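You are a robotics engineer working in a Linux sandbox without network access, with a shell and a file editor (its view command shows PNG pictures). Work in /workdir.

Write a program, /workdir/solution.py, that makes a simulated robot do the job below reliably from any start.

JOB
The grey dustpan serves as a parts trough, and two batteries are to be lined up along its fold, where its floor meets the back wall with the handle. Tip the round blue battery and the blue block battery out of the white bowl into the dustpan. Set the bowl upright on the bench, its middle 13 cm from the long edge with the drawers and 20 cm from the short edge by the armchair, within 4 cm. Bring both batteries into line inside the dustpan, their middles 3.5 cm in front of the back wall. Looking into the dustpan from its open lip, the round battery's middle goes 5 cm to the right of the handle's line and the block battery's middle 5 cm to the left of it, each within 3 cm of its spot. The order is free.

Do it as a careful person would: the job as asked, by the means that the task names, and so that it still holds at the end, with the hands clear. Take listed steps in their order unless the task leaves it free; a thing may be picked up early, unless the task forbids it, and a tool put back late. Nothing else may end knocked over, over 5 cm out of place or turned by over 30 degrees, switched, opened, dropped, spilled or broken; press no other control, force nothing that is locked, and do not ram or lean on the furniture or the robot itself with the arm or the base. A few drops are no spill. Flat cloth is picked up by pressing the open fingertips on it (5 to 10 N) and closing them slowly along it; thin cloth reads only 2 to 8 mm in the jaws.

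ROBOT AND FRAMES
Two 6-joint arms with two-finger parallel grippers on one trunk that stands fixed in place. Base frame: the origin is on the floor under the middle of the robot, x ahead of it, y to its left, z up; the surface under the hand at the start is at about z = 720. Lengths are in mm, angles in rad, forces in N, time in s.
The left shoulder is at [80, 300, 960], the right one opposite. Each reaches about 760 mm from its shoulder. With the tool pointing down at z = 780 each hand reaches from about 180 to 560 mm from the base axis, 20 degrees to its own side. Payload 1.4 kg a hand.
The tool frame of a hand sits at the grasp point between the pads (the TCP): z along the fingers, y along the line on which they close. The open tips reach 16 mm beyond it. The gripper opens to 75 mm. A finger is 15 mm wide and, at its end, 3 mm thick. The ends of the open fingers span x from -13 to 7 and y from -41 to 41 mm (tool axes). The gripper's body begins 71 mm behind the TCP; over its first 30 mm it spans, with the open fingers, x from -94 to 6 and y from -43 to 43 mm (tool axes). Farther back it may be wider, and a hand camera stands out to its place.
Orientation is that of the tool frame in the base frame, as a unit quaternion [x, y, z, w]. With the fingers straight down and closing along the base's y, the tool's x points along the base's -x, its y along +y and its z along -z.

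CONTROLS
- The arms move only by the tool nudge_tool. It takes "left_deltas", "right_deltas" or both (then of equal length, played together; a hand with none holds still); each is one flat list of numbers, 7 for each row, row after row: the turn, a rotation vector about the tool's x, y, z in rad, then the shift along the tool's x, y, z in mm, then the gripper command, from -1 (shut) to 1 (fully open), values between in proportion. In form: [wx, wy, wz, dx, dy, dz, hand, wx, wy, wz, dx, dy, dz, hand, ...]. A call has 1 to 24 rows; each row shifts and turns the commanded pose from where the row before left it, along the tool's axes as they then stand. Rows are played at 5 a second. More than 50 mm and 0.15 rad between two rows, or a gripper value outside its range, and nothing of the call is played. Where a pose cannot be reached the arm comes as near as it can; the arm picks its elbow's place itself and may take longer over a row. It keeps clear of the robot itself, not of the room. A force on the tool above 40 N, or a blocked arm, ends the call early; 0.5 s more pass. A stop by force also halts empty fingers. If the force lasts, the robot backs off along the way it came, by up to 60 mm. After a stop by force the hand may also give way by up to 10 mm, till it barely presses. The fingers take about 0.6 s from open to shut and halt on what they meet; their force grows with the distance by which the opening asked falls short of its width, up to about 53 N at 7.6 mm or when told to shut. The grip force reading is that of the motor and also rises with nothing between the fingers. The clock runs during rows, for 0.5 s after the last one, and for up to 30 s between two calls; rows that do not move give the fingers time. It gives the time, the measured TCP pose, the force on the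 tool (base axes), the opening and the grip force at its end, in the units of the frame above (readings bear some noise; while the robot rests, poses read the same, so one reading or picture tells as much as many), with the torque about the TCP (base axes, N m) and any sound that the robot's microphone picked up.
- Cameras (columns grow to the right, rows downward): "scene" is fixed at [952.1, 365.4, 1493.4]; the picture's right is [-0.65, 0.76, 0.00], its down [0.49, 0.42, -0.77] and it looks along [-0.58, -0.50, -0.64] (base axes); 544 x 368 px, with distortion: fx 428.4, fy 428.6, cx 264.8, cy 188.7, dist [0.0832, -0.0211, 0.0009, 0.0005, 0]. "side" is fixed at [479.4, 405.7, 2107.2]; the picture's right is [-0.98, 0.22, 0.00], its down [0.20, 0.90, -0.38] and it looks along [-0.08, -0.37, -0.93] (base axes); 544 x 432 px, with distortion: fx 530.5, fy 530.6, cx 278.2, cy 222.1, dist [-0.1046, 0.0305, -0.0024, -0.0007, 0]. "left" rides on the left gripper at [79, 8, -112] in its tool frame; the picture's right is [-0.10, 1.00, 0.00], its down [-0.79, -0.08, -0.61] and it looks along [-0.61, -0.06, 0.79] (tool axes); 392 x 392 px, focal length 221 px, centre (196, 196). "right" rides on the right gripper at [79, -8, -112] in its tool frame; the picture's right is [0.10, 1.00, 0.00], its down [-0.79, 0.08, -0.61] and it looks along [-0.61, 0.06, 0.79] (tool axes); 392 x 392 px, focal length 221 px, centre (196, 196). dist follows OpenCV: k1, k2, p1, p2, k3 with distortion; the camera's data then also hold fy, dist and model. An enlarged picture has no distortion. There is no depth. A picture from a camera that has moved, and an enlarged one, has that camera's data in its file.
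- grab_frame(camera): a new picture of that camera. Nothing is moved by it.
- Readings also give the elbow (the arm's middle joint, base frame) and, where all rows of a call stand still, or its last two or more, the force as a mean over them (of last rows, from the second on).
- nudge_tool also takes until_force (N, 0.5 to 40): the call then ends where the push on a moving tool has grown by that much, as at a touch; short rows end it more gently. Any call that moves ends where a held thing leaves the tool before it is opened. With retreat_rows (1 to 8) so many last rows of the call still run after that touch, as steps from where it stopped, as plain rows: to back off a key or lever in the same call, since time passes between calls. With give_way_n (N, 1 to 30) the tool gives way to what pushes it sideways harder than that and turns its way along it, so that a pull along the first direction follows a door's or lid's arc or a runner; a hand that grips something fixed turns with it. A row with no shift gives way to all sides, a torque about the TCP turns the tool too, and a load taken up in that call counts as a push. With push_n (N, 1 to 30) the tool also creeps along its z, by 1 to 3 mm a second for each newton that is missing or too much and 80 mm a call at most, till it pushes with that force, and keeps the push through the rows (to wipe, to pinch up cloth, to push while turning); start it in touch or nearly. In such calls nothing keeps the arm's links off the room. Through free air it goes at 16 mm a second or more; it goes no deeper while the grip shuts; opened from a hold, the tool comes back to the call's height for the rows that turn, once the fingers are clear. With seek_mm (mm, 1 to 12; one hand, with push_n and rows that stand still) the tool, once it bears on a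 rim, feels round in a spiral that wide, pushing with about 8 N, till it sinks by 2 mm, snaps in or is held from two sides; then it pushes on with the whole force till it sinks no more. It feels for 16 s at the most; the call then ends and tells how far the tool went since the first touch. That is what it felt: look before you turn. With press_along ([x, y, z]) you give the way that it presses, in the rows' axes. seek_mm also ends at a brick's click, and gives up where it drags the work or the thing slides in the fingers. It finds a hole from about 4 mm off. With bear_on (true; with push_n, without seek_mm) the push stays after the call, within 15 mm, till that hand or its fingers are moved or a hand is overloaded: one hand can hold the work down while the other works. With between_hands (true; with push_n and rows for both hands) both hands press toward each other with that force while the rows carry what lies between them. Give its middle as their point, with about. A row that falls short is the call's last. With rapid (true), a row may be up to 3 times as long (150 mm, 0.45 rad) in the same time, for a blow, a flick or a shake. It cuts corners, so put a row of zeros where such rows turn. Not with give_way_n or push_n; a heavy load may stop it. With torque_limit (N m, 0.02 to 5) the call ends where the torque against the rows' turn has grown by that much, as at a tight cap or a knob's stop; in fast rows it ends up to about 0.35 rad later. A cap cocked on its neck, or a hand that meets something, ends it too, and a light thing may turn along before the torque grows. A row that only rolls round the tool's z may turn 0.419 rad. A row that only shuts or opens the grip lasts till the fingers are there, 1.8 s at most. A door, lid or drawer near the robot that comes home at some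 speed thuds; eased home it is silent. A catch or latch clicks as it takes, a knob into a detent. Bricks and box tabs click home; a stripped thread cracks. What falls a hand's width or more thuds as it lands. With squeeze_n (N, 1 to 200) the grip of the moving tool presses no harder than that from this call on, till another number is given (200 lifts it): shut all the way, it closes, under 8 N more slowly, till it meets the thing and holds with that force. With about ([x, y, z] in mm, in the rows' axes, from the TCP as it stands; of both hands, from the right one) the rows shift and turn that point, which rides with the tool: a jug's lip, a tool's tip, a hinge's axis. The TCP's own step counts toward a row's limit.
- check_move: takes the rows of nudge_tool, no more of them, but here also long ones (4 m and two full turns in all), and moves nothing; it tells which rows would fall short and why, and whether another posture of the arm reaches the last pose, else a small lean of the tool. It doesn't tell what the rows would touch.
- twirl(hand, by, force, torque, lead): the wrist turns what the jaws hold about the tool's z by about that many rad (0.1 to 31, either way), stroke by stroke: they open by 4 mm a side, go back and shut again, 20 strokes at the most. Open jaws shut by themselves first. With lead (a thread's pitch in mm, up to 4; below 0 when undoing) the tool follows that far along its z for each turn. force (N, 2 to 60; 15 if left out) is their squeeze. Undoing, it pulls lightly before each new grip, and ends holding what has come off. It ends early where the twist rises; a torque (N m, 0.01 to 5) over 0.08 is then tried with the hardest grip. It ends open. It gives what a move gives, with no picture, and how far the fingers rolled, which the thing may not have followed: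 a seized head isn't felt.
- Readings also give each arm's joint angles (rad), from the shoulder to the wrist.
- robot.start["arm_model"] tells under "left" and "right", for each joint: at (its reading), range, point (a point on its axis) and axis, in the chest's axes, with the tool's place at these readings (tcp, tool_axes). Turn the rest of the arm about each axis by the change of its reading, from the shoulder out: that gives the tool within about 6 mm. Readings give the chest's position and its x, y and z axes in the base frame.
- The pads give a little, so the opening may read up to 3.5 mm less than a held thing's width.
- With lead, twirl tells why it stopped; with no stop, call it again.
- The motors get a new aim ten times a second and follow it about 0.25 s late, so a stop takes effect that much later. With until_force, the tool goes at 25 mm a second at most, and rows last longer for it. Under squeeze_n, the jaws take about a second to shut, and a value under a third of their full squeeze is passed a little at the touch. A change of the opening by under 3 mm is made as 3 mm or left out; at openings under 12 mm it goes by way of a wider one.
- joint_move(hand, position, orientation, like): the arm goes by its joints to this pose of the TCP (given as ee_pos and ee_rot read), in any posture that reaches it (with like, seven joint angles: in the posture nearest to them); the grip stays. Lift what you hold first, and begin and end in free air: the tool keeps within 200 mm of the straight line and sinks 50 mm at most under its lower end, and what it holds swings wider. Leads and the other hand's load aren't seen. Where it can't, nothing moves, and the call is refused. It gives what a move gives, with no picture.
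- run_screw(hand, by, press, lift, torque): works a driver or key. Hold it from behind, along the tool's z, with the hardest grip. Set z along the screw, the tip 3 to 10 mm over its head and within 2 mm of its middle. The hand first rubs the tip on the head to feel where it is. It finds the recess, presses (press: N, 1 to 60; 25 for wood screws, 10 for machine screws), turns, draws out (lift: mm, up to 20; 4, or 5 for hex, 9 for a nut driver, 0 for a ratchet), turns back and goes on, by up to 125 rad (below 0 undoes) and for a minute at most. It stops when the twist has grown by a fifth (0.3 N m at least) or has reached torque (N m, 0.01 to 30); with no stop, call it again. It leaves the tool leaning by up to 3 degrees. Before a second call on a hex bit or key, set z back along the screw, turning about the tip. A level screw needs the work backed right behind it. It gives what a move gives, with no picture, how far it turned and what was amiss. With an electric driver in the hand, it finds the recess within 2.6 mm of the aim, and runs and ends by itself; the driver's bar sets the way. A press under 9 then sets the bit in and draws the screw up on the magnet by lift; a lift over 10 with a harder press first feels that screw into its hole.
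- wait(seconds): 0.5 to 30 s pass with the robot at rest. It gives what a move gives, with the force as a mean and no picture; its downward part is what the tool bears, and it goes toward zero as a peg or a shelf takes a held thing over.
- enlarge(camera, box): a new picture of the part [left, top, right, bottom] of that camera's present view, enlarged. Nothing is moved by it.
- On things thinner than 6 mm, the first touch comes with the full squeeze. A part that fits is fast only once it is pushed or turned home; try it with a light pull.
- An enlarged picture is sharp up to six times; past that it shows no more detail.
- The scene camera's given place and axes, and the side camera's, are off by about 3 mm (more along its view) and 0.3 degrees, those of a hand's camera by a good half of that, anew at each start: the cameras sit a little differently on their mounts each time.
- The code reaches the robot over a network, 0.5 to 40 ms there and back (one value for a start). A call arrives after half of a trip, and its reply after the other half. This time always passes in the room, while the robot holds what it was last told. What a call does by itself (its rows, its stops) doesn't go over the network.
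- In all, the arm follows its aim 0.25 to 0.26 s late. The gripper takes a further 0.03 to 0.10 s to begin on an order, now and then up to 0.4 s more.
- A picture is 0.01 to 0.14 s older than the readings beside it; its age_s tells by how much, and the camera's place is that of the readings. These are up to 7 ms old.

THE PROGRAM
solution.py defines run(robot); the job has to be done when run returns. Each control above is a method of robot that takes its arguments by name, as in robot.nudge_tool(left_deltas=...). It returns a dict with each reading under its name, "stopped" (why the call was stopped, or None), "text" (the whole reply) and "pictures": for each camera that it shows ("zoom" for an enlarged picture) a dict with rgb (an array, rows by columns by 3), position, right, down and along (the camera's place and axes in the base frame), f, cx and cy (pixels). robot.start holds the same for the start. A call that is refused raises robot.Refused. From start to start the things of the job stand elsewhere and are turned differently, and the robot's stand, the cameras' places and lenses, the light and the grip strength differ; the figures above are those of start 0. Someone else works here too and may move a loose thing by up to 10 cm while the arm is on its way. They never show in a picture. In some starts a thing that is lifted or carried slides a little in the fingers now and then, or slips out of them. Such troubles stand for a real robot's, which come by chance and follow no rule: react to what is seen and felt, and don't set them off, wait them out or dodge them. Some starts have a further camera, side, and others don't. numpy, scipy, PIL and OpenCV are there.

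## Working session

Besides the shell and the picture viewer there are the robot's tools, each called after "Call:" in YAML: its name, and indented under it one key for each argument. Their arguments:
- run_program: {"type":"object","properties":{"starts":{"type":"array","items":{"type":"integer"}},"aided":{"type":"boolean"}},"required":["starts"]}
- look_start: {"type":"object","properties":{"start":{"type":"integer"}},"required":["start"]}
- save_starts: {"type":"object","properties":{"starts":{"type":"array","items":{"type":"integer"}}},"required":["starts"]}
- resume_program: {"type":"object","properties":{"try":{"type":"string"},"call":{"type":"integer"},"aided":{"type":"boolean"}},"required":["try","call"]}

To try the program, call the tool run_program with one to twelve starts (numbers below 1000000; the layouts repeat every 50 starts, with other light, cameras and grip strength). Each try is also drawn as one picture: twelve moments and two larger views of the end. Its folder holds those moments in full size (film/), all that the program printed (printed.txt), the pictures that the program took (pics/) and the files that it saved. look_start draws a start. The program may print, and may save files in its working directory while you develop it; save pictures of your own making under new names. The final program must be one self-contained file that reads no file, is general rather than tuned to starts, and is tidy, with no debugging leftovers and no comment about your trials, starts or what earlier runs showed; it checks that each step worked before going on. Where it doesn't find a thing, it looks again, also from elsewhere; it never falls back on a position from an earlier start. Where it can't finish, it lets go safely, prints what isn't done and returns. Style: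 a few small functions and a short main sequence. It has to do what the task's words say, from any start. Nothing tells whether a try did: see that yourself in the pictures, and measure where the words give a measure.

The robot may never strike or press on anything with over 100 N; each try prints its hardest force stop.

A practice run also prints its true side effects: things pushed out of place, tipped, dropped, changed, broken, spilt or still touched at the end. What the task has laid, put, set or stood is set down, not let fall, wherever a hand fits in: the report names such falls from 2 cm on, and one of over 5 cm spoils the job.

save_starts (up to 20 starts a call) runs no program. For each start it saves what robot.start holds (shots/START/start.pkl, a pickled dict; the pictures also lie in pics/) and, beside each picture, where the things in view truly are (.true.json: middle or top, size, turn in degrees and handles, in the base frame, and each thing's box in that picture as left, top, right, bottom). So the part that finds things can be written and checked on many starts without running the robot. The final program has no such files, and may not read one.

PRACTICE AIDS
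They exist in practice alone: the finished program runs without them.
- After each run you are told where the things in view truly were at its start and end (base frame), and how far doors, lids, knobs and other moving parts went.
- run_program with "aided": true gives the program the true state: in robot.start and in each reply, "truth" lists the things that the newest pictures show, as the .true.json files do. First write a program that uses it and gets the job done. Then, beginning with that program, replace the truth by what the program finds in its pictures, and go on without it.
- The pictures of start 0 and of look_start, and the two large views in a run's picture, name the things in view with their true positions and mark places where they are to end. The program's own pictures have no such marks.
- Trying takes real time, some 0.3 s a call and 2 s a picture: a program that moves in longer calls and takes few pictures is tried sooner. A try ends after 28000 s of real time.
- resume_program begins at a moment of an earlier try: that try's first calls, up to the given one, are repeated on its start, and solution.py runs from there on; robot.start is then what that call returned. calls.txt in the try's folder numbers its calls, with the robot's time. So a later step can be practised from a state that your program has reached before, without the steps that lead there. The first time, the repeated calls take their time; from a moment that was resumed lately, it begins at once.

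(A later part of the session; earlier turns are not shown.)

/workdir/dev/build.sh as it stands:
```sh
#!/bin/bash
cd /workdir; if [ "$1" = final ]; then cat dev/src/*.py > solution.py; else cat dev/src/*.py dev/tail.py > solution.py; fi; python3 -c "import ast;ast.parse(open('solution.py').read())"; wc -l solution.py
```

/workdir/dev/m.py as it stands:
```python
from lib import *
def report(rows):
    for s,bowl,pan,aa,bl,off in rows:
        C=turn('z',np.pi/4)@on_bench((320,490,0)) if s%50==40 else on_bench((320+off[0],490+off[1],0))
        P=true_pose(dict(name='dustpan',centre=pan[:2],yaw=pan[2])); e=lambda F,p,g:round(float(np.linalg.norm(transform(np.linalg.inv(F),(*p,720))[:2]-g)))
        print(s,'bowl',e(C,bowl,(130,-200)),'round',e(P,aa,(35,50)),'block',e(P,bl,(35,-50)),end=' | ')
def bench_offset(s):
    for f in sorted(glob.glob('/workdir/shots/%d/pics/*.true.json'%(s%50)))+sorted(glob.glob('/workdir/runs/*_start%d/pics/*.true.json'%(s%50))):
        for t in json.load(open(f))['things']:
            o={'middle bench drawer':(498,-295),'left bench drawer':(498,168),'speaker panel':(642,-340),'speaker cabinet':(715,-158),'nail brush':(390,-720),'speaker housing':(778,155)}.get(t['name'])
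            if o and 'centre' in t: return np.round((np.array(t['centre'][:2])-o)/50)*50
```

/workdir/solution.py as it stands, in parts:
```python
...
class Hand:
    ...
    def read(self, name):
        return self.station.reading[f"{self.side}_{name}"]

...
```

```bash
cd /workdir/dev; cat src/50_bowl.py src/90_main.py
```

```text
# ---------------------------------------------------------------- obstacles

def pan_boxes(pan, thickness=4):
    """Boxes that cover the dustpan's walls and handle, each as its frame and two opposite corners."""
    sides = [((start, y, -20), (end, y + thickness, top)) for y in (-119 - thickness, 119)
             for start, end, top in ((-thickness, 90, 49), (90, 130, 37), (130, 170, 26), (170, 205, 15))]
    wall, comb = ((-thickness, -123, -20), (0, 123, 49)), ((0, -123, 42), (11, 123, 49))
    handle = (-130, -12, 38), (4, 12, 64)
    return [(pan, *box) for box in [wall, comb, handle] + sides]


def gaps(points, boxes):
    """How far each point lies outside each box, along each of the box's axes."""
    frames, lows, highs = (np.array(part) for part in zip(*boxes))
    local = (points - frames[:, None, :3, 3]) @ frames[:, :3, :3]
    return np.maximum(lows[:, None] - local, local - highs[:, None])


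def clearance(points, boxes):
    """The least distance from the points to the boxes; below zero a point lies inside one."""
    outside = gaps(points, boxes)
    return (np.linalg.norm(np.maximum(outside, 0), axis=2) + np.minimum(outside.max(2), 0)).min()


def raised(poses, points, boxes, room, beside):
    """The poses of a carried thing, each at the height where it just has room over the bench and the boxes."""
    tops, heights = np.array([[frame[2, 3] + high[2]] for frame, _, high in boxes]), []
    for pose in poses:
        body = transform(pose, points)
        over = np.linalg.norm(np.maximum(gaps(body, boxes)[..., :2], 0), axis=2) < beside
        heights.append(pose[2, 3] + room - (body[:, 2] - np.where(over, tops, BENCH + PAN_FLOOR)).min())
    return np.array([shift(z=max(heights[max(i - 1, 0):i + 2]) - pose[2, 3]) @ pose for i, pose in enumerate(poses)])


# ---------------------------------------------------------------- the bowl

RIM = shift(85, 0, 61) @ turn("y", np.radians(20))        # on the rim, with z up along the wall
RIM_GRIPS = {way: RIM @ shift(z=-24) @ turn("z", -way * np.pi / 2) @ DOWN @ turn("y", -0.47) for way in (1, -1)}
SPINS = [turn("z", angle) for angle in np.arange(-np.pi, np.pi, np.pi / 12)]
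Route = namedtuple("Route", "grip start poses merit")


def backed_off(bowl, grip, distance):
    """The hand's pose when drawn back from its grip along the bowl's wall."""
    return bowl @ RIM @ shift(z=distance) @ np.linalg.inv(RIM) @ grip


def skirting(bowl, inward):
    """The bowl's pose, moved inward over the bench until it is well beside the trunk."""
    while clearance(np.array([[*bowl[:2, 3], BENCH + 100]]), [TRUNK]) < 110:
        bowl = shift(*5 * inward) @ bowl
    return bowl


def best_route(station, hand, options, heap=17):
    """Of the options, each a grip and the bowl's stops, the one that leaves the arm the most room, or None.

    It passes over a heap of that height on the dustpan's floor.
    """
    pan, bench, routes = station.known["dustpan"], station.known["bench corner"], []
    boxes = pan_boxes(pan) + [(pan, (0, -120, 0), (165, 120, heap))]
    armchair = (bench, (-100, -30, 0), (1000, 500, 1000))
    for grip, stops in options:
        upright = [stop for stop in (stops[0], stops[-1]) if stop[2, 2] > 0.99]
        ends = np.array([backed_off(stop, grip, distance) for stop in upright for distance in (0, 70)])
        if reach_margin(hand.side, np.vstack([ends, stops @ grip])).min() < 0.1:
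            continue
        if clearance(np.vstack([transform(end, hand_points(40)) for end in ends]), boxes + [armchair]) < 8:
            continue
        way = [stops[0], *(skirting(pose, bench[:3, 0]) for pose in through(stops)[1:-1]), stops[-1]]
        poses = raised(way, BOWL_POINTS, boxes, room=16, beside=16)
        path = np.vstack([ends, poses @ grip])
        rooms = [min(clearance(transform(pose, hand_points(40)), [TRUNK]) / 200, 0.35) for pose in path]
        margins = np.minimum(reach_margin(hand.side, path), rooms)
        if margins.min() > 0.1:
            depth = (np.linalg.inv(bench) @ ends)[:, 0, 3].mean()   # other things stand farther in
            routes.append(Route(grip, stops[0], poses, margins.min() + margins.mean() - depth / 3000))
    return max(routes, key=lambda route: route.merit, default=None)


def tipped(pan, tilt, spin, skew):
    """The bowl tipped toward the back wall, its lowest rim over the middle of the dustpan."""
    tilted = turn("y", -np.radians(tilt))
    lip = transform(tilted, (-86, 0, 61))
    return pan @ shift(100) @ turn("z", skew) @ shift(-lip[0]) @ tilted @ turn("z", spin)


def pouring_route(station, hand):
    """A route that ends with the bowl tipped out, as straight toward the back wall as the arm can manage.

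    It is only a little askew if the other arm could still bring the bowl nearer.
    """
    bowl, pan = station.known["bowl"], station.known["dustpan"]
    at_hand = station.nearest(bowl) is hand or apart(bowl, handover_place(station)) < 30
    for skews in ({-skew, skew} for skew in np.arange(0, 1.8 if at_hand else 0.5, 0.35)):
        options = [(grip, [bowl @ spin, tipped(pan, 25, late * way, skew),
                           tipped(pan, 60, -0.17 * way, skew), tipped(pan, 100, -0.17 * way, skew)])
                   for (way, grip), spin, late, skew in product(RIM_GRIPS.items(), SPINS, (-0.17, 0.3, 0.8), skews)]
        route = best_route(station, hand, options, heap=PAN_FLOOR)
        if route:
            return route
    return None


def carrying_route(station, hand, place):
    return best_route(station, hand, [(grip, [station.known["bowl"] @ spin, place @ spin @ turn("z", extra)])
                                      for grip, spin, extra in product(RIM_GRIPS.values(), SPINS, (0, -0.5, 0.5))])


def grip_bowl(station, hand, route):
    """Take the bowl by its rim where the route begins."""
    if not route:
        raise Trouble(f"the {hand.side} arm cannot carry the bowl there")
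    hand.set_opening(40)
    hand.travel(backed_off(route.start, route.grip, 70), within=6)
    view = station.spot(BOWL, hand.side)
    if not view:
        hand.move(shift(z=50) @ hand.pose)
        view = station.spot(BOWL, hand.side)
    if not view or apart(route.start, station.known["bowl"]) > 25:
        raise Trouble("the bowl is no longer where it was")
    bowl = shift(*(station.known["bowl"] - route.start)[:3, 3]) @ route.start
    hand.move(backed_off(bowl, route.grip, 45), within=5)
    hand.move(bowl @ route.grip, pace=0.5, within=5)
    if hand.close() > 12 or not hand.holding:
        raise Trouble("the fingers missed the rim")


def set_bowl_down(station, hand, route):
    if not route:
        raise Trouble("there is no place for the bowl")
    hand.carry(route.poses @ route.grip)
    place = shift(z=BENCH - route.poses[-1][2, 3]) @ route.poses[-1]
    hand.touch_down(place @ route.grip)
    station.known["bowl"] = shift(*place[:3, 3])
    hand.set_opening(40)
    hand.move(backed_off(hand.pose @ np.linalg.inv(route.grip), route.grip, 65), pace=0.6, within=20)


def handover_place(station):
    """A free place in line with the bowl's spot, as near the middle between the arms as the dustpan allows."""
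    boxes = pan_boxes(station.known["dustpan"]) + [(station.known["dustpan"], (0, -123, 0), (215, 123, 6))]
    place = station.known["bench corner"] @ shift(*BOWL_SPOT)
    while place[1, 3] > 25 and clearance(transform(place, [(0, -10, 0)]), boxes) > 105:
        place = place @ shift(y=-10)
    return place


def carrier(station, place):
    """The hand that can carry the bowl to the place, the nearer one if both can; None if neither can."""
    nearer = station.nearest((station.known["bowl"] + place) / 2)
    return next((hand for hand in (nearer, *station.hands.values()) if carrying_route(station, hand, place)), None)


def move_bowl(station, place):
    """Carry the bowl upright to the place."""
    before, hand = station.known["bowl"], carrier(station, place)
    if not hand:
        raise Trouble("neither arm can carry the bowl there")
    station.inspect(BOWL, hand)
    if apart(before, station.known["bowl"]) < 30:     # the camera's own error, which holds for the place too
        place = shift(*(station.known["bowl"] - before)[:3, 3]) @ place
    route = carrying_route(station, hand, place)
    grip_bowl(station, hand, route)
    set_bowl_down(station, hand, route)


def watch_pan(station, hand, grip):
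    """Make sure, through the fixed cameras, that the dustpan has not been moved while the bowl is on its way."""
    pan = station.known["dustpan"]
    for camera in station.fixed_cameras:
        view = station.look(camera)
        view.hide(transform(hand.pose @ np.linalg.inv(grip), BOWL_COVER))
        found = find(view, PAN, pan)
        if found and max(apart(pan @ shift(x), found.pose @ shift(x)) for x in (0, 150)) < 30:
            return
        if found:
            station.known["dustpan"] = found.pose
    if station.known["dustpan"] is not pan:
        raise Trouble("the dustpan has been moved")


def pour(station, hand, route):
    """Tip the bowl out over the dustpan and set it down beside it."""
    grip_bowl(station, hand, route)
    for leg in np.split(route.poses @ route.grip, [1, np.argmax(route.poses[:, 2, 2] < 0.9)]):
        watch_pan(station, hand, route.grip)
        hand.carry(leg)
    station.reading = station.robot.wait(seconds=1)
    last, place = route.poses[-1], handover_place(station)
    options = [(route.grip, [last, last @ shift(z=-45), place @ spin]) for spin in SPINS]
    set_bowl_down(station, hand, best_route(station, hand, options))


# ---------------------------------------------------------------- the job
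# Each step looks whether its goal is reached. If not, it makes one attempt and returns False.

def survey(station):
    for shape in (CORNER, BOWL, PAN):
        station.seek(shape)
    return True


def tip_batteries(station):
    station.seek(BOWL)
    hand = station.hand_for(PAN)
    station.inspect(PAN, hand)
    if not holds_battery(station, hand):
        return True
    route = pouring_route(station, hand)
    if route:
        pour(station, hand, route)
    else:
        move_bowl(station, handover_place(station))
    return False


def put_bowl_away(station):
    """The bowl and the bench's corner are best measured in one picture, where the camera's own error drops out."""
    hand = station.hand_for(CORNER)
    seen = find(station.inspect(CORNER, hand), BOWL, station.known["bowl"])
    if seen and seen.matched > 0.75:
        station.known["bowl"] = shift(*seen.pose[:3, 3])
    else:
        station.inspect(BOWL, hand)
    spot = station.known["bench corner"] @ shift(*BOWL_SPOT)
    if apart(spot, station.known["bowl"]) < 16:
        return True
    move_bowl(station, spot if carrier(station, spot) else handover_place(station))
    return False


def line_up(station):
    hand = station.hand_for(PAN)
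    batteries, pan = locate_batteries(station, hand), station.known["dustpan"]
    if all(in_line(pan, battery) for battery in batteries.values()):
        return True
    move_battery(station, hand, *best_move(hand, pan, batteries, station.tried))
    return False


def withdraw(station):
    station.park()
    return True


def accomplish(station, step, rounds):
    """Repeat the step until it finds its goal reached, each time with free hands."""
    for _ in range(rounds):
        try:
            for hand in station.hands.values():
                hand.recover()
            if step(station):
                return True
        except (Trouble, station.robot.Refused) as trouble:
            print(f"{step.__name__}: {trouble}")
    return False


def run(robot):
    station = Station(robot)
    tipped_out = accomplish(station, survey, 3) and accomplish(station, tip_batteries, 10)
    if tipped_out:
        accomplish(station, put_bowl_away, 6)
    done = {
        "tipping the batteries into the dustpan": tipped_out,
        "lining the batteries up": tipped_out and accomplish(station, line_up, 20),
        "setting the bowl on its spot": tipped_out and accomplish(station, put_bowl_away, 6),
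        "drawing the hands back": accomplish(station, withdraw, 3),
    }
    missing = [goal for goal, reached in done.items() if not reached]
    print("Not done: " + "; ".join(missing) if missing else "Done.")
```

```bash
cd /workdir/dev; cat src/60_batteries.py src/70_lineup.py
```

```text
# ---------------------------------------------------------------- seeing the batteries

RESTS = {"round": [(50, 14, 14)], "block": [(48, 26, 18), (48, 18, 26), (26, 18, 48)]}   # length, width, height
Battery = namedtuple("Battery", "name size pose score")   # pose: on the floor under its middle, x along it


@lru_cache
def skin(name, size):
    """Points on the battery's blue skin with their normals, scaled by area; and points along its edges."""
    if name == "round":
        hoop = ring(7, 0, 12)[:, [2, 0, 1]]
        points = np.vstack([hoop + (x, 0, 7) for x in np.arange(-23, 15, 4)])
        edges = mirrored(((-25, 7, 7), (15, 7, 7)), ((-25, 0, 10), (-25, 6, 10)), ((15, 0, 10), (15, 6, 10)))
        return points, np.tile(hoop * 2.1, (10, 1)), edges
    x, y, z = half = np.minimum(size, 44) / 2
    points, normals = [], []
    for normal in np.vstack([np.eye(3), -np.eye(3)[:2]]):
        counts = np.where(normal, 1, np.round(half / 2.2))
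        face = corners(*((np.arange(n) + 0.5) * 2 / n - 1 for n in counts)) + normal
        points.append(face * half + (0, 0, z))
        normals.append(np.tile(normal * np.prod(np.where(normal, 1, 2 * half)) / len(face), (len(face), 1)))
    edges = mirrored(((-x, y, 2 * z), (x, y, 2 * z)), ((-x, 0, 2 * z), (-x, y, 2 * z)), ((x, 0, 2 * z), (x, y, 2 * z)))
    return np.vstack(points), np.vstack(normals), edges


def best_placing(view, votes, name, size, middles, yaws):
    """The placing of a battery that covers the most blue and whose edges lie best on the picture's."""
    points, normals, edges = skin(name, size)
    sight = view.eye[:3, 3] - middles
    options = []
    for turned in (turn("z", yaw) for yaw in yaws):
        areas = np.maximum(sight / np.linalg.norm(sight, axis=1, keepdims=True) @ transform(turned, normals).T, 0)
        scores = (areas * sample(votes, view.project(middles[:, None] + transform(turned, points)))).sum(1)
        scores += 300 * alignment(view, middles[:, None] + transform(turned, edges[:, :3]),
                                  transform(turned, edges[:, 3:]))
        options.append(Battery(name, size, shift(*middles[scores.argmax()]) @ turned, scores.max()))
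    return max(options, key=lambda battery: battery.score)


def refined(view, votes, battery):
    for mm, rad in ((2, 0.08), (0.7, 0.03)):
        steps = np.arange(-2, 3)
        middles = battery.pose[:3, 3] + corners(steps * mm, steps * mm, [0])
        battery = best_placing(view, votes, battery.name, battery.size, middles, heading_of(battery.pose) + steps * rad)
    return battery


def right_way_round(view, battery):
    """The round battery's bare end lies on that side of the blue where the picture is shaded like a cylinder."""
    cap = np.array([[(x, 7 * np.sin(angle), 7 + 7 * np.cos(angle)) for angle in np.linspace(-1.2, 1.2, 9)]
                    for x in np.arange(17.5, 24, 1.5)])

    def shading(pose):
        lightness = sample(view.lab[..., 0], view.project(transform(pose, cap)))
        return np.abs(np.diff(np.median(lightness, axis=0))).sum()

    flipped = battery.pose @ shift(-10) @ turn("z", np.pi)
    return battery._replace(pose=max(battery.pose, flipped, key=shading)) if battery.name == "round" else battery


def without(view, votes, battery):
    """The votes that this battery does not account for."""
    outline = view.project(transform(battery.pose, skin(battery.name, battery.size)[0]))
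    return cv2.fillConvexPoly(votes.copy(), cv2.convexHull(outline.round().astype(np.int32)), -0.4)


def blue_votes(view):
    """For each pixel, how much it speaks for a battery's skin; print and highlights within the blue count too."""
    excess = view.blueness - np.percentile(view.blueness, 60)
    votes = np.clip(2 * excess / np.minimum(22 / view.brightness, 0.16) - 2, -0.7, 1)
    votes = np.where(binary_fill_holes(votes > 0), np.maximum(votes, 0.6), votes)
    return cv2.GaussianBlur(votes * view.free, (0, 0), 2)


def holds_battery(station, hand):
    """Whether there is any blue in the bowl."""
    view = station.inspect(BOWL, hand)
    inside = transform(station.known["bowl"], (0, 0, 15))
    view = station.close_up(hand, view, inside, 65)
    steps = np.arange(-60, 61, 3)
    points = np.array([point for point in corners(steps, steps, [0]) if np.linalg.norm(point) < 65])
    return (sample(blue_votes(view), view.project(inside + points)[None]) > 0.7).sum() > 20


def convincing(battery):
    return battery.score > 0.25 * battery.size[0] * battery.size[1]


def find_batteries(view, middle):
    """The two batteries that best explain the blue in a square as wide as the dustpan."""
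    votes, steps = blue_votes(view), np.arange(-115, 116, 5)
    grid = transform(middle, corners(steps, steps, [0]))
    grid = grid[sample(cv2.dilate(votes, np.ones((9, 9))), view.project(grid + (0, 0, 16))[:, None])[:, 0] > 0.5]

    def best(name, votes, sizes):
        return max((refined(view, votes, best_placing(view, votes, name, size, grid, np.arange(0, np.pi, np.pi / 14)))
                    for size in sizes), key=lambda battery: battery.score)

    pairs = []
    for name, size in [(name, size) for name in RESTS for size in RESTS[name]] if len(grid) else []:
        first, other = best(name, votes, [size]), "block" if name == "round" else "round"
        second = best(other, without(view, votes, first), RESTS[other])
        first = refined(view, without(view, votes, second), first)
        pairs.append((first, refined(view, without(view, votes, first), second)))
    pair = max(pairs, key=lambda pair: sum(max(battery.score, 0) for battery in pair), default=())
    return {battery.name: right_way_round(view, battery) for battery in pair if convincing(battery)}


def find_again(view, battery, other):
    """The battery as a closer view shows it, near where it was and the same way round."""
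    votes, steps = without(view, blue_votes(view), other), np.arange(-15, 16, 3)
    middles = battery.pose[:3, 3] + corners(steps, steps, [0])
    yaws = heading_of(battery.pose) + np.linspace(-0.2, 0.2, 5)
    return refined(view, votes, best_placing(view, votes, battery.name, battery.size, middles, yaws))


def from_wall(pan, pose):
    """How far the pose lies in front of the back wall."""
    return (np.linalg.inv(pan) @ pose)[0, 3]


def locate_batteries(station, hand):
    """Both batteries, looked for from above, then under the comb on the back wall, then beyond the lip."""
    view, batteries = station.inspect(PAN, hand), {}
    for x, lean in ((95, 0), (95, 0.45), (200, 0)):
        middle = shift(x, 0, PAN_FLOOR)
        if not view:
            station.aim(hand, station.known["dustpan"] @ middle @ turn("y", lean), 300)
            view = station.spot(PAN, hand.side) or station.look(hand.side)
        pan = station.known["dustpan"]
        batteries |= find_batteries(station.close_up(hand, view, (pan @ middle)[:3, 3], 125), pan @ middle)
        under_comb = x == 95 and not lean and any(from_wall(pan, each.pose) < 20 for each in batteries.values())
        if len(batteries) == 2 and not under_comb:
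            return batteries
        view = None
    raise Trouble("a battery is not to be seen")


# ---------------------------------------------------------------- moving the batteries

LEANS = (0, 0.3, 0.42, 0.55, -0.3)
# pose: of the tool, in the battery's frame; width: of what the fingers shut on, or 0 if they only drag it.
Grip = namedtuple("Grip", "pose width opening room merit")
Move = namedtuple("Move", "battery other grip goal merit")


def battery_box(battery):
    half = np.array(battery.size) / 2
    return battery.pose, half * (-1, -1, 0), half * (1, 1, 2)


def battery_outline(battery):
    return lattice(*battery_box(battery)[1:], 4)


def battery_spot(pan, name):
    return pan @ shift(*BATTERY_SPOTS[name], PAN_FLOOR) @ turn("z", np.pi / 2)


def in_line(pan, battery):
    spot = battery_spot(pan, battery.name)
    return apart(spot, battery.pose) < 12 and abs(spot[:3, 0] @ battery.pose[:3, 0]) > 0.9


def hand_room(hand, pan, pose, openings, other):
    """The room that the hand has at the pose, up to 7 mm. The tips may graze a wall or nudge the other battery."""
    strain = min(reach_margin(hand.side, np.array([pose, pose @ HOVER])).min() - 0.2, 0)
    if strain < -0.15:
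        return -np.inf
    points = transform(pose, np.vstack([hand_points(opening) for opening in openings]))
    tips, walls = points[:, 2] < BENCH + 25, pan_boxes(pan, thickness=30)
    return min(7, clearance(points[~tips], walls), clearance(points, walls + [battery_box(other)]) + 3) + 10 * strain


def grips(hand, pan, battery, other):
    """The ways in which the fingers fit round the battery where it lies."""
    for quarter, tilt, lean, slide, play in product(range(4), (0, -0.3, 0.3), LEANS, (0, -0.3, 0.3), (20, 11)):
        length, width = np.roll(battery.size[:2], quarter).tolist()
        if (width + play) * abs(tilt) < battery.size[2] - 5:
            tips = turn("z", quarter * np.pi / 2) @ shift(slide * length, 0, 7)
            pose = tips @ turn("xy", tilt, lean) @ shift(z=10) @ DOWN
            room = hand_room(hand, pan, battery.pose @ pose, (width + play, width), other)
            yield Grip(pose, width, width + play, room, 0.15 * play - 6 * abs(tilt) - 3 * abs(lean) - 4 * abs(slide))


def straddles(hand, pan, battery, other):
    """The ways in which the nearly shut fingertips can bear on the battery's back, to drag it."""
    tilts = (0, -0.25, 0.25, -0.4, 0.4, -0.55, 0.55)
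    for yaw, tilt, lean, slide in product((0, np.pi), tilts, LEANS, (0, -14, 14)):
        pose = turn("z", yaw) @ shift(slide, 0, battery.size[2] - 7) @ turn("xy", tilt, lean) @ shift(z=22) @ DOWN
        room = hand_room(hand, pan, battery.pose @ pose, (7,), other)
        yield Grip(pose, 0, 7, min(room, 4), 5 - 10 * abs(tilt) - 3 * abs(lean) - abs(slide) / 14)


def is_ready(pan, battery):
    """Whether the battery is on its spot or lies the right way round on the open floor."""
    local = np.linalg.inv(pan) @ battery.pose
    return in_line(pan, battery) or 75 < local[0, 3] < 150 and abs(local[1, 3]) < 70 and abs(local[1, 0]) > 0.9


def places(pan, battery, other):
    """Free places to put the battery, with their merits: its spot, or the open floor, where it can be gripped anew."""
    spot = battery_spot(pan, battery.name)
    goals = [(spot @ turn("z", yaw), 8) for yaw in (0, np.pi) if not in_line(pan, battery)]
    for (x, y), quarter in product(((90, 50), (90, -50), (130, 0)), range(4)):
        goal = pan @ shift(x, y, PAN_FLOOR) @ turn("z", quarter * np.pi / 2)
        merit = apart(goal, other.pose) / 20 - 30 if is_ready(pan, battery) else 2 - apart(goal, spot) / 50
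        goals.append((goal, merit + quarter % 2))
    cornered = clearance(transform(battery.pose, battery_outline(battery)), pan_boxes(pan)) < 12
    return [(goal, merit + 20 * cornered) for goal, merit in goals
            if clearance(transform(goal, battery_outline(battery)), [battery_box(other)]) > 8]


def strokes(pan, battery, other):
    """Places to drag the battery to, roughly along its length; the more room it has there, the better."""
    boxes = pan_boxes(pan, thickness=100) + [battery_box(other), (pan, (168, -200, -50), (400, 200, 50))]
    for yaw, length in product((0, -0.35, 0.35), (-55, 55)):
        goal = battery.pose @ turn("z", yaw) @ shift(length)
        room = clearance(transform(goal, battery_outline(battery)), boxes)
        if room > -12 and not is_ready(pan, battery):
            yield goal, min(room, 25) / 4 - 12


def battery_path(hand, pan, move):
    """The lowest clear way for the hand: out from the walls, across and in again. None if there is none."""
    battery, grip, last, paths = move.battery, move.grip, move.goal @ move.grip.pose, []
    if not grip.width:
        return [last] if hand_room(hand, pan, last, (grip.opening,), move.other) > 1.5 else None
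    if hand_room(hand, pan, last, (grip.width + 13,), move.other) < 4:
        return None
    points = np.vstack([battery_outline(battery), transform(grip.pose, hand_points(grip.width))])
    walls, other = pan_boxes(pan, thickness=30), [battery_box(move.other)]
    to_walls, to_other = (min(clearance(transform(battery.pose, points), boxes) - 2, 6) for boxes in (walls, other))
    start = shift(*-10 * (battery.pose @ grip.pose)[:3, 2]) @ battery.pose
    for depth, aside in product((0, 70, 105, 140), (0, -35, 35)):
        outs = [shift(*pan[:3, :2] @ (max(depth - from_wall(pan, end), 0), y)) @ end
                for end, y in ((start, aside), (move.goal, 0))]
        poses = raised(through([start, *outs, move.goal]), points, other, room=10, beside=max(to_other, 0.1))
        swept = np.vstack([transform(pose, points) for pose in poses])
        if reach_margin(hand.side, poses @ grip.pose).min() > 0.05 and clearance(swept, walls) > to_walls:
            paths.append(poses @ grip.pose)
    return min(paths, key=lambda path: path[:, 2, 3].max() + len(path), default=None)


def best_move(hand, pan, batteries, tried):
    """The most promising move that is clear all the way, and its path. Hand poses tried before count for less."""
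    moves, ways = [], ((grips, places), (straddles, strokes))
    for (battery, other), (holds, goals) in product(permutations(batteries.values()), ways):
        fitting = [grip for grip in holds(hand, pan, battery, other) if grip.room > -1]
        for grip, (goal, merit) in product(fitting, goals(pan, battery, other)):
            repeats = sum(separation(battery.pose @ grip.pose, pose) < 20 for pose in tried)
            moves.append(Move(battery, other, grip, goal, grip.room + grip.merit + merit - 4 * repeats))
    for move in sorted(moves, key=lambda move: -move.merit):
        path = battery_path(hand, pan, move)
        if path is not None:
            return move, path
    raise Trouble("the fingers cannot get at a battery")


def reach_battery(station, hand, move):
    """Bring the fingers down to the battery after a second look. Returns how the dustpan's pose was corrected."""
    battery, pan = move.battery, station.known["dustpan"]
    station.tried.append(battery.pose @ move.grip.pose)
    hand.set_opening(move.grip.opening)
    hand.travel(battery.pose @ move.grip.pose @ HOVER, within=5)
    view = station.spot(PAN, hand.side) or station.look(hand.side)
    change = station.known["dustpan"] @ np.linalg.inv(pan)
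    expected, other = (each._replace(pose=change @ each.pose) for each in (battery, move.other))
    seen = find_again(station.close_up(hand, view, expected.pose[:3, 3], 55), expected, other)
    if not convincing(seen) or apart(seen.pose, battery.pose) > 30:
        raise Trouble(f"the {battery.name} battery is no longer where it was")
    pose = seen.pose @ move.grip.pose
    hand.move(pose @ HOVER, within=4)
    hand.touch_down(pose, up=-pose[:3, 2])
    return change


def move_battery(station, hand, move, path):
    """Drag the battery to its goal, or carry it there and set it down."""
    change = reach_battery(station, hand, move)
    if not move.grip.width:
        end = offset(hand.pose, difference(move.battery.pose @ move.grip.pose, path[0]))
        for press in (4, 0):
            hand.glide([shift(z=hand.pose[2, 3] - end[2, 3] - press) @ end], pace=0.2)
    elif hand.close() > 8:
        hand.carry(change @ path)
        hand.touch_down(change @ move.goal @ move.grip.pose)
        hand.set_opening(hand.read("width") + 13)
    else:
        raise Trouble(f"the fingers missed the {move.battery.name} battery")
    hand.move(hand.pose @ HOVER, pace=0.5, within=20)
```

View /workdir/runs/043_start290/film.png

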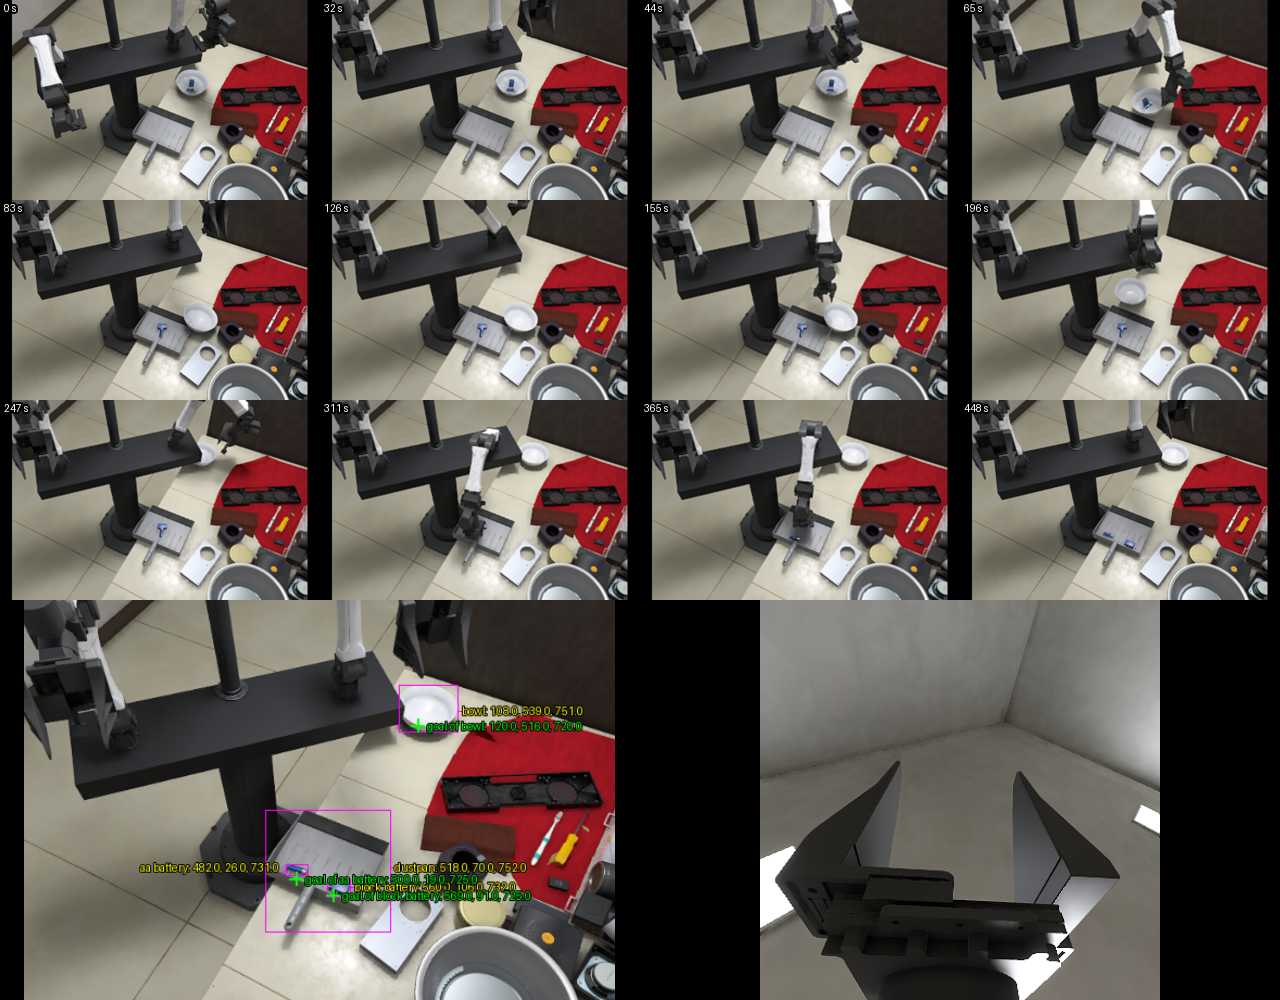

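```bash
cd /workdir/dev; ./build.sh final; cd ..; awk 'length>120' solution.py | wc -l; python -m pyflakes solution.py 2>&1 | head; python - <<'E'
import ast,re
src=open('/workdir/solution.py').read()
t=ast.parse(src)
names=[n.name for n in ast.walk(t) if isinstance(n,(ast.FunctionDef,ast.ClassDef))]
names+=[x.id for n in t.body if isinstance(n,ast.Assign) for x in ast.walk(n.targets[0]) if isinstance(x,ast.Name)]
for n in names:
    if len(re.findall(r'\b'+n+r'\b',src))<2: print('unused',n)
print(re.findall(r'open\(|truth|pickle|json|print\(.*',src))
E
cp solution.py dev/solution_v3_final.py
```

```text
1195 solution.py
0
python3.13: No module named pyflakes
['print(f"{step.__name__}: {trouble}")', 'print("Not done: " + "; ".join(missing) if missing else "Done.")']
```

Call:
run_program:
  starts: [520,523,524,525,526,527,528,529,531,532,540,564]
  aided: false

```text
start 520: the program ran to its end; ended at 343 s after 239 calls; force stops 0; side effects: none; picture: runs/044_start520/film.png
truly, at the start (base frame, mm): bowl middle [443.0, 87.0, 751.0], turned 8.0 degrees; dustpan middle [510.0, -208.0, 752.0], turned 90.0 degrees; aa battery middle [440.0, 107.0, 732.0], turned 8.0 degrees; dustpan top [510.0, -170.0, 725.0], turned 90.0 degrees; block battery middle [445.0, 72.0, 749.0], turned 8.0 degrees
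truly, at the end (base frame, mm): bowl middle [498.0, 335.0, 751.0], turned 18.0 degrees; dustpan middle [510.0, -208.0, 752.0], turned 90.0 degrees; aa battery middle [454.0, -215.0, 730.0], turned 0.0 degrees; dustpan top [510.0, -170.0, 725.0], turned 90.0 degrees; block battery middle [557.0, -212.0, 732.0], turned 90.0 degrees
truly, parts that move: middle bench drawer slides from 0 (shut) to 330 (open) mm: 0 at the start, 0 to 0 on the way, 0 at the end; left bench drawer slides from 0 (shut) to 330 (open) mm: 0 at the start, 0 to 0 on the way, 0 at the end
Done.

start 523: the program ran to its end; ended at 288 s after 196 calls; force stops 0; side effects: none; picture: runs/044_start523/film.png
truly, at the start (base frame, mm): bowl middle [463.0, 175.0, 751.0], turned 119.0 degrees; dustpan middle [510.0, -208.0, 752.0], turned 90.0 degrees; aa battery middle [445.0, 166.0, 732.0], turned 119.0 degrees; dustpan top [510.0, -170.0, 725.0], turned 90.0 degrees; block battery middle [476.0, 182.0, 749.0], turned 119.0 degrees; speaker panel middle [692.0, -290.0, 732.0], turned -102.0 degrees; middle bench drawer middle [548.0, -245.0, 586.0], slid to 0.0 (shut 0.0, open 330.0); nail brush middle [440.0, -670.0, 737.0], turned -105.0 degrees; speaker cabinet middle [765.0, -108.0, 760.0], turned -122.0 degrees; sponge middle [550.0, -680.0, 736.0]
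truly, at the end (base frame, mm): bowl middle [507.0, 337.0, 751.0], turned 148.0 degrees; dustpan middle [510.0, -208.0, 752.0], turned 90.0 degrees; aa battery middle [463.0, -219.0, 731.0], turned 175.0 degrees; dustpan top [510.0, -170.0, 725.0], turned 90.0 degrees; block battery middle [558.0, -216.0, 732.0], turned 91.0 degrees
truly, parts that move: middle bench drawer slides from 0 (shut) to 330 (open) mm: 0 at the start, 0 to 0 on the way, 0 at the end; left bench drawer slides from 0 (shut) to 330 (open) mm: 0 at the start, 0 to 0 on the way, 0 at the end
Done.

start 524: the program ran to its end; ended at 288 s after 194 calls; force stops 0; side effects: none; picture: runs/044_start524/film.png
truly, at the start (base frame, mm): bowl middle [390.0, 73.0, 751.0], turned -92.0 degrees; dustpan middle [410.0, -208.0, 752.0], turned 90.0 degrees; aa battery middle [410.0, 72.0, 732.0], turned -92.0 degrees; dustpan top [410.0, -170.0, 725.0], turned 90.0 degrees; block battery middle [375.0, 74.0, 749.0], turned -92.0 degrees
truly, at the end (base frame, mm): bowl middle [407.0, 333.0, 751.0], turned -93.0 degrees; dustpan middle [410.0, -208.0, 752.0], turned 90.0 degrees; aa battery middle [360.0, -218.0, 730.0], turned 179.0 degrees; dustpan top [410.0, -170.0, 725.0], turned 90.0 degrees; block battery middle [461.0, -217.0, 732.0], turned -89.0 degrees
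truly, parts that move: left bench drawer slides from 0 (shut) to 330 (open) mm: 0 at the start, 0 to 0 on the way, 0 at the end; middle bench drawer slides from 0 (shut) to 330 (open) mm: 0 at the start, 0 to 0 on the way, 0 at the end
put_bowl_away: the left arm does not reach
Done.

start 525: the program ran to its end; ended at 314 s after 222 calls; force stops 0; side effects: none; picture: runs/044_start525/film.png
truly, at the start (base frame, mm): bowl middle [452.0, 111.0, 751.0], turned 175.0 degrees; dustpan middle [460.0, -258.0, 752.0], turned 90.0 degrees; aa battery middle [450.0, 91.0, 732.0], turned 175.0 degrees; dustpan top [460.0, -220.0, 725.0], turned 90.0 degrees; block battery middle [453.0, 126.0, 749.0], turned 175.0 degrees
truly, at the end (base frame, mm): bowl middle [459.0, 296.0, 751.0], turned 146.0 degrees; dustpan middle [459.0, -259.0, 752.0], turned 90.0 degrees; aa battery middle [411.0, -268.0, 731.0], turned -1.0 degrees; dustpan top [459.0, -221.0, 725.0], turned 90.0 degrees; block battery middle [508.0, -268.0, 732.0], turned 88.0 degrees
truly, parts that move: middle bench drawer slides from 0 (shut) to 330 (open) mm: 0 at the start, 0 to 0 on the way, 0 at the end; left bench drawer slides from 0 (shut) to 330 (open) mm: 0 at the start, 0 to 0 on the way, 0 at the end
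put_bowl_away: the bowl is no longer where it was
Done.

start 526: the program ran to its end; ended at 351 s after 263 calls; force stops 0; side effects: none; picture: runs/044_start526/film.png
truly, at the start (base frame, mm): bowl middle [479.0, 103.0, 751.0], turned 22.0 degrees; dustpan middle [510.0, -258.0, 752.0], turned 90.0 degrees; aa battery middle [472.0, 122.0, 732.0], turned 22.0 degrees; dustpan top [510.0, -220.0, 725.0], turned 90.0 degrees; block battery middle [485.0, 89.0, 749.0], turned 22.0 degrees; speaker panel middle [692.0, -340.0, 732.0], turned -102.0 degrees; middle bench drawer middle [548.0, -295.0, 586.0], slid to 0.0 (shut 0.0, open 330.0); left bench drawer middle [548.0, 168.0, 586.0], slid to 0.0 (shut 0.0, open 330.0); speaker cabinet middle [765.0, -158.0, 760.0], turned -122.0 degrees; nail brush middle [440.0, -720.0, 737.0], turned -105.0 degrees
truly, at the end (base frame, mm): bowl middle [507.0, 276.0, 751.0], turned 17.0 degrees; dustpan middle [509.0, -263.0, 752.0], turned 91.0 degrees; aa battery middle [463.0, -268.0, 731.0], turned 177.0 degrees; dustpan top [509.0, -225.0, 725.0], turned 91.0 degrees; block battery middle [556.0, -274.0, 732.0], turned 92.0 degrees
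truly, parts that move: middle bench drawer slides from 0 (shut) to 330 (open) mm: 0 at the start, 0 to 0 on the way, 0 at the end; left bench drawer slides from 0 (shut) to 330 (open) mm: 0 at the start, 0 to 0 on the way, 0 at the end
line_up: the block battery is no longer where it was
Done.

start 527: the program ran to its end; ended at 300 s after 208 calls; force stops 0; side effects: none; picture: runs/044_start527/film.png
truly, at the start (base frame, mm): bowl middle [359.0, 100.0, 751.0], turned 168.0 degrees; dustpan middle [410.0, -258.0, 752.0], turned 90.0 degrees; aa battery middle [354.0, 80.0, 732.0], turned 168.0 degrees; dustpan top [410.0, -220.0, 725.0], turned 90.0 degrees; block battery middle [362.0, 115.0, 749.0], turned 168.0 degrees
truly, at the end (base frame, mm): bowl middle [399.0, 275.0, 751.0], turned 165.0 degrees; dustpan middle [410.0, -258.0, 752.0], turned 90.0 degrees; aa battery middle [355.0, -263.0, 730.0], turned -1.0 degrees; dustpan top [410.0, -220.0, 725.0], turned 90.0 degrees; block battery middle [459.0, -265.0, 732.0], turned -91.0 degrees
truly, parts that move: middle bench drawer slides from 0 (shut) to 330 (open) mm: 0 at the start, 0 to 0 on the way, 0 at the end; left bench drawer slides from 0 (shut) to 330 (open) mm: 0 at the start, 0 to 0 on the way, 0 at the end
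Done.

start 528: the program ran to its end; ended at 290 s after 197 calls; force stops 0; side effects: none; picture: runs/044_start528/film.png
truly, at the start (base frame, mm): bowl middle [365.0, 79.0, 751.0], turned 88.0 degrees; dustpan middle [410.0, -258.0, 752.0], turned 90.0 degrees; aa battery middle [345.0, 80.0, 732.0], turned 88.0 degrees; dustpan top [410.0, -220.0, 725.0], turned 90.0 degrees; block battery middle [380.0, 78.0, 749.0], turned 88.0 degrees; left bench drawer middle [448.0, 168.0, 586.0], slid to 0.0 (shut 0.0, open 330.0); speaker housing middle [728.0, 155.0, 733.0], turned -150.0 degrees; work cloth middle [793.0, 220.0, 721.0], its own corners [[687.0, 319.0, 722.0], [539.0, -44.0, 721.0], [919.0, -125.0, 721.0], [1084.0, 444.0, 721.0]], 98% lying open
truly, at the end (base frame, mm): bowl middle [398.0, 297.0, 751.0], turned 98.0 degrees; dustpan middle [410.0, -258.0, 752.0], turned 90.0 degrees; aa battery middle [359.0, -265.0, 730.0], turned 0.0 degrees; dustpan top [410.0, -220.0, 725.0], turned 90.0 degrees; block battery middle [455.0, -264.0, 732.0], turned -87.0 degrees
truly, parts that move: left bench drawer slides from 0 (shut) to 330 (open) mm: 0 at the start, 0 to 0 on the way, 0 at the end; middle bench drawer slides from 0 (shut) to 330 (open) mm: 0 at the start, 0 to 0 on the way, 0 at the end
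Done.

start 529: the program ran to its end; ended at 333 s after 240 calls; force stops 0; side effects: none; picture: runs/044_start529/film.png
truly, at the start (base frame, mm): bowl middle [419.0, 105.0, 751.0], turned -167.0 degrees; dustpan middle [460.0, -258.0, 752.0], turned 90.0 degrees; aa battery middle [423.0, 85.0, 732.0], turned -167.0 degrees; dustpan top [460.0, -220.0, 725.0], turned 90.0 degrees; block battery middle [416.0, 120.0, 749.0], turned -167.0 degrees
truly, at the end (base frame, mm): bowl middle [450.0, 280.0, 751.0], turned 106.0 degrees; dustpan middle [460.0, -258.0, 752.0], turned 90.0 degrees; aa battery middle [409.0, -265.0, 730.0], turned 1.0 degrees; dustpan top [460.0, -220.0, 725.0], turned 90.0 degrees; block battery middle [506.0, -263.0, 732.0], turned 90.0 degrees
truly, parts that move: middle bench drawer slides from 0 (shut) to 330 (open) mm: 0 at the start, 0 to 0 on the way, 0 at the end; left bench drawer slides from 0 (shut) to 330 (open) mm: 0 at the start, 0 to 0 on the way, 0 at the end
Done.

start 531: the program ran to its end; ended at 288 s after 194 calls; force stops 0; side effects: none; picture: runs/044_start531/film.png
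truly, at the start (base frame, mm): bowl middle [456.0, 105.0, 751.0], turned -175.0 degrees; dustpan middle [460.0, -258.0, 752.0], turned 90.0 degrees; aa battery middle [458.0, 85.0, 732.0], turned -175.0 degrees; dustpan top [460.0, -220.0, 725.0], turned 90.0 degrees; block battery middle [455.0, 120.0, 749.0], turned -175.0 degrees
truly, at the end (base frame, mm): bowl middle [443.0, 295.0, 751.0], turned -170.0 degrees; dustpan middle [460.0, -258.0, 752.0], turned 90.0 degrees; aa battery middle [403.0, -258.0, 730.0], turned -175.0 degrees; dustpan top [460.0, -220.0, 725.0], turned 90.0 degrees; block battery middle [509.0, -274.0, 732.0], turned 90.0 degrees
truly, parts that move: middle bench drawer slides from 0 (shut) to 330 (open) mm: 0 at the start, 0 to 0 on the way, 0 at the end; left bench drawer slides from 0 (shut) to 330 (open) mm: 0 at the start, 0 to 0 on the way, 0 at the end
Done.

start 532: the program ran to its end; ended at 292 s after 194 calls; force stops 0; side effects: none; picture: runs/044_start532/film.png
truly, at the start (base frame, mm): bowl middle [425.0, 194.0, 751.0], turned -84.0 degrees; dustpan middle [429.0, -133.0, 752.0], turned -91.0 degrees; aa battery middle [445.0, 196.0, 732.0], turned -84.0 degrees; dustpan top [428.0, -171.0, 725.0], turned -91.0 degrees; block battery middle [410.0, 192.0, 749.0], turned -84.0 degrees; speaker panel middle [642.0, -290.0, 732.0], turned -102.0 degrees; middle bench drawer middle [498.0, -245.0, 586.0], slid to 0.0 (shut 0.0, open 330.0); speaker cabinet middle [715.0, -108.0, 760.0], turned -122.0 degrees; nail brush middle [390.0, -670.0, 737.0], turned -105.0 degrees; jar lid middle [786.0, -198.0, 786.0], turned -90.0 degrees; sponge middle [500.0, -680.0, 736.0];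 jar middle [786.0, -198.0, 754.0], turned -90.0 degrees
truly, at the end (base frame, mm): bowl middle [446.0, 338.0, 751.0], turned 10.0 degrees; dustpan middle [429.0, -133.0, 752.0], turned -91.0 degrees; aa battery middle [478.0, -118.0, 730.0], turned -3.0 degrees; dustpan top [428.0, -171.0, 725.0], turned -91.0 degrees; block battery middle [381.0, -126.0, 737.0], turned 89.0 degrees
truly, parts that move: middle bench drawer slides from 0 (shut) to 330 (open) mm: 0 at the start, 0 to 0 on the way, 0 at the end; left bench drawer slides from 0 (shut) to 330 (open) mm: 0 at the start, 0 to 0 on the way, 0 at the end; right bench drawer slides from 0 (shut) to 330 (open) mm: 0 at the start, 0 to 0 on the way, 0 at the end
Done.

start 540: the program ran to its end; ended at 425 s after 301 calls; force stops 0; side effects: none; picture: runs/044_start540/film.png
truly, at the start (base frame, mm): bowl middle [270.0, 338.0, 751.0], turned -112.0 degrees; dustpan middle [518.0, 70.0, 752.0], turned 137.0 degrees; aa battery middle [289.0, 330.0, 732.0], turned -112.0 degrees; dustpan top [490.0, 96.0, 725.0], turned 137.0 degrees; block battery middle [256.0, 344.0, 749.0], turned -112.0 degrees; towel middle [526.0, 468.0, 730.0], its own corners [[534.0, 599.0, 724.0], [651.0, 507.0, 723.0], [519.0, 340.0, 723.0], [432.0, 393.0, 724.0]], 43% lying open; nail brush middle [785.0, -233.0, 737.0], turned -60.0 degrees; speaker cabinet middle [617.0, 394.0, 760.0], turned -77.0 degrees
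truly, at the end (base frame, mm): bowl middle [111.0, 529.0, 751.0], turned 26.0 degrees; dustpan middle [516.0, 68.0, 752.0], turned 137.0 degrees; aa battery middle [484.0, 31.0, 731.0], turned -130.0 degrees; dustpan top [488.0, 94.0, 725.0], turned 137.0 degrees; block battery middle [559.0, 99.0, 732.0], turned -47.0 degrees
truly, parts that move: middle bench drawer slides from 0 (shut) to 330 (open) mm: 0 at the start, 0 to 0 on the way, 0 at the end; left bench drawer slides from 0 (shut) to 330 (open) mm: 0 at the start, 0 to 0 on the way, 0 at the end
put_bowl_away: the bowl is no longer where it was
line_up: the fingers missed the block battery
Done.

start 564: the program ran to its end; ended at 325 s after 231 calls; force stops 0; side effects: none; picture: runs/044_start564/film.png
truly, at the start (base frame, mm): bowl middle [383.0, 53.0, 751.0], turned -173.0 degrees; dustpan middle [410.0, -308.0, 752.0], turned 90.0 degrees; aa battery middle [385.0, 33.0, 732.0], turned -173.0 degrees; dustpan top [410.0, -270.0, 725.0], turned 90.0 degrees; block battery middle [381.0, 68.0, 749.0], turned -173.0 degrees
truly, at the end (base frame, mm): bowl middle [406.0, 238.0, 751.0], turned 98.0 degrees; dustpan middle [410.0, -308.0, 752.0], turned 90.0 degrees; aa battery middle [361.0, -315.0, 730.0], turned 0.0 degrees; dustpan top [410.0, -270.0, 725.0], turned 90.0 degrees; block battery middle [454.0, -315.0, 732.0], turned 89.0 degrees
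truly, parts that move: middle bench drawer slides from 0 (shut) to 330 (open) mm: 0 at the start, 0 to 0 on the way, 0 at the end; left bench drawer slides from 0 (shut) to 330 (open) mm: 0 at the start, 0 to 0 on the way, 0 at the end
Done.
```

```bash
cd /workdir/dev; python - <<'E'
from m import *
rows=[(520,(498,335),(510,-208,90),(454,-215),(557,-212)),
(523,(507,337),(510,-208,90),(463,-219),(558,-216)),
(524,(407,333),(410,-208,90),(360,-218),(461,-217)),
(525,(459,296),(459,-259,90),(411,-268),(508,-268)),
(526,(507,276),(509,-263,91),(463,-268),(556,-274)),
(527,(399,275),(410,-258,90),(355,-263),(459,-265)),
(528,(398,297),(410,-258,90),(359,-265),(455,-264)),
(529,(450,280),(460,-258,90),(409,-265),(506,-263)),
(531,(443,295),(460,-258,90),(403,-258),(509,-274)),
(532,(446,338),(429,-133,-91),(478,-118),(381,-126)),
(540,(111,529),(516,68,137),(484,31),(559,99)),
(564,(406,238),(410,-308,90),(361,-315),(454,-315))]
for r in rows:
    o=bench_offset(r[0]); print(o,end=' ')
    if o is None: o=(r[2][0]-460,r[2][1]+258); print('(from pan)',end=' ')
    report([r+(o,)]); print()
E
```

```text
[50. 50.] 520 bowl 5 round 6 block 5 | 
[50. 50.] 523 bowl 8 round 4 block 2 | 
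[-50.  50.] 524 bowl 10 round 2 block 1 | 
None (from pan) 525 bowl 12 round 2 block 1 | 
[50.  0.] 526 bowl 16 round 6 block 5 | 
[-50.   0.] 527 bowl 15 round 6 block 2 | 
None (from pan) 528 bowl 7 round 2 block 6 | 
None (from pan) 529 bowl 10 round 2 block 5 | 
None (from pan) 531 bowl 9 round 11 block 8 | 
[ 0. 50.] 532 bowl 4 round 8 block 3 | 
[400. 500.] 540 bowl 6 round 7 block 3 | 
None (from pan) 564 bowl 6 round 2 block 6 | 
```

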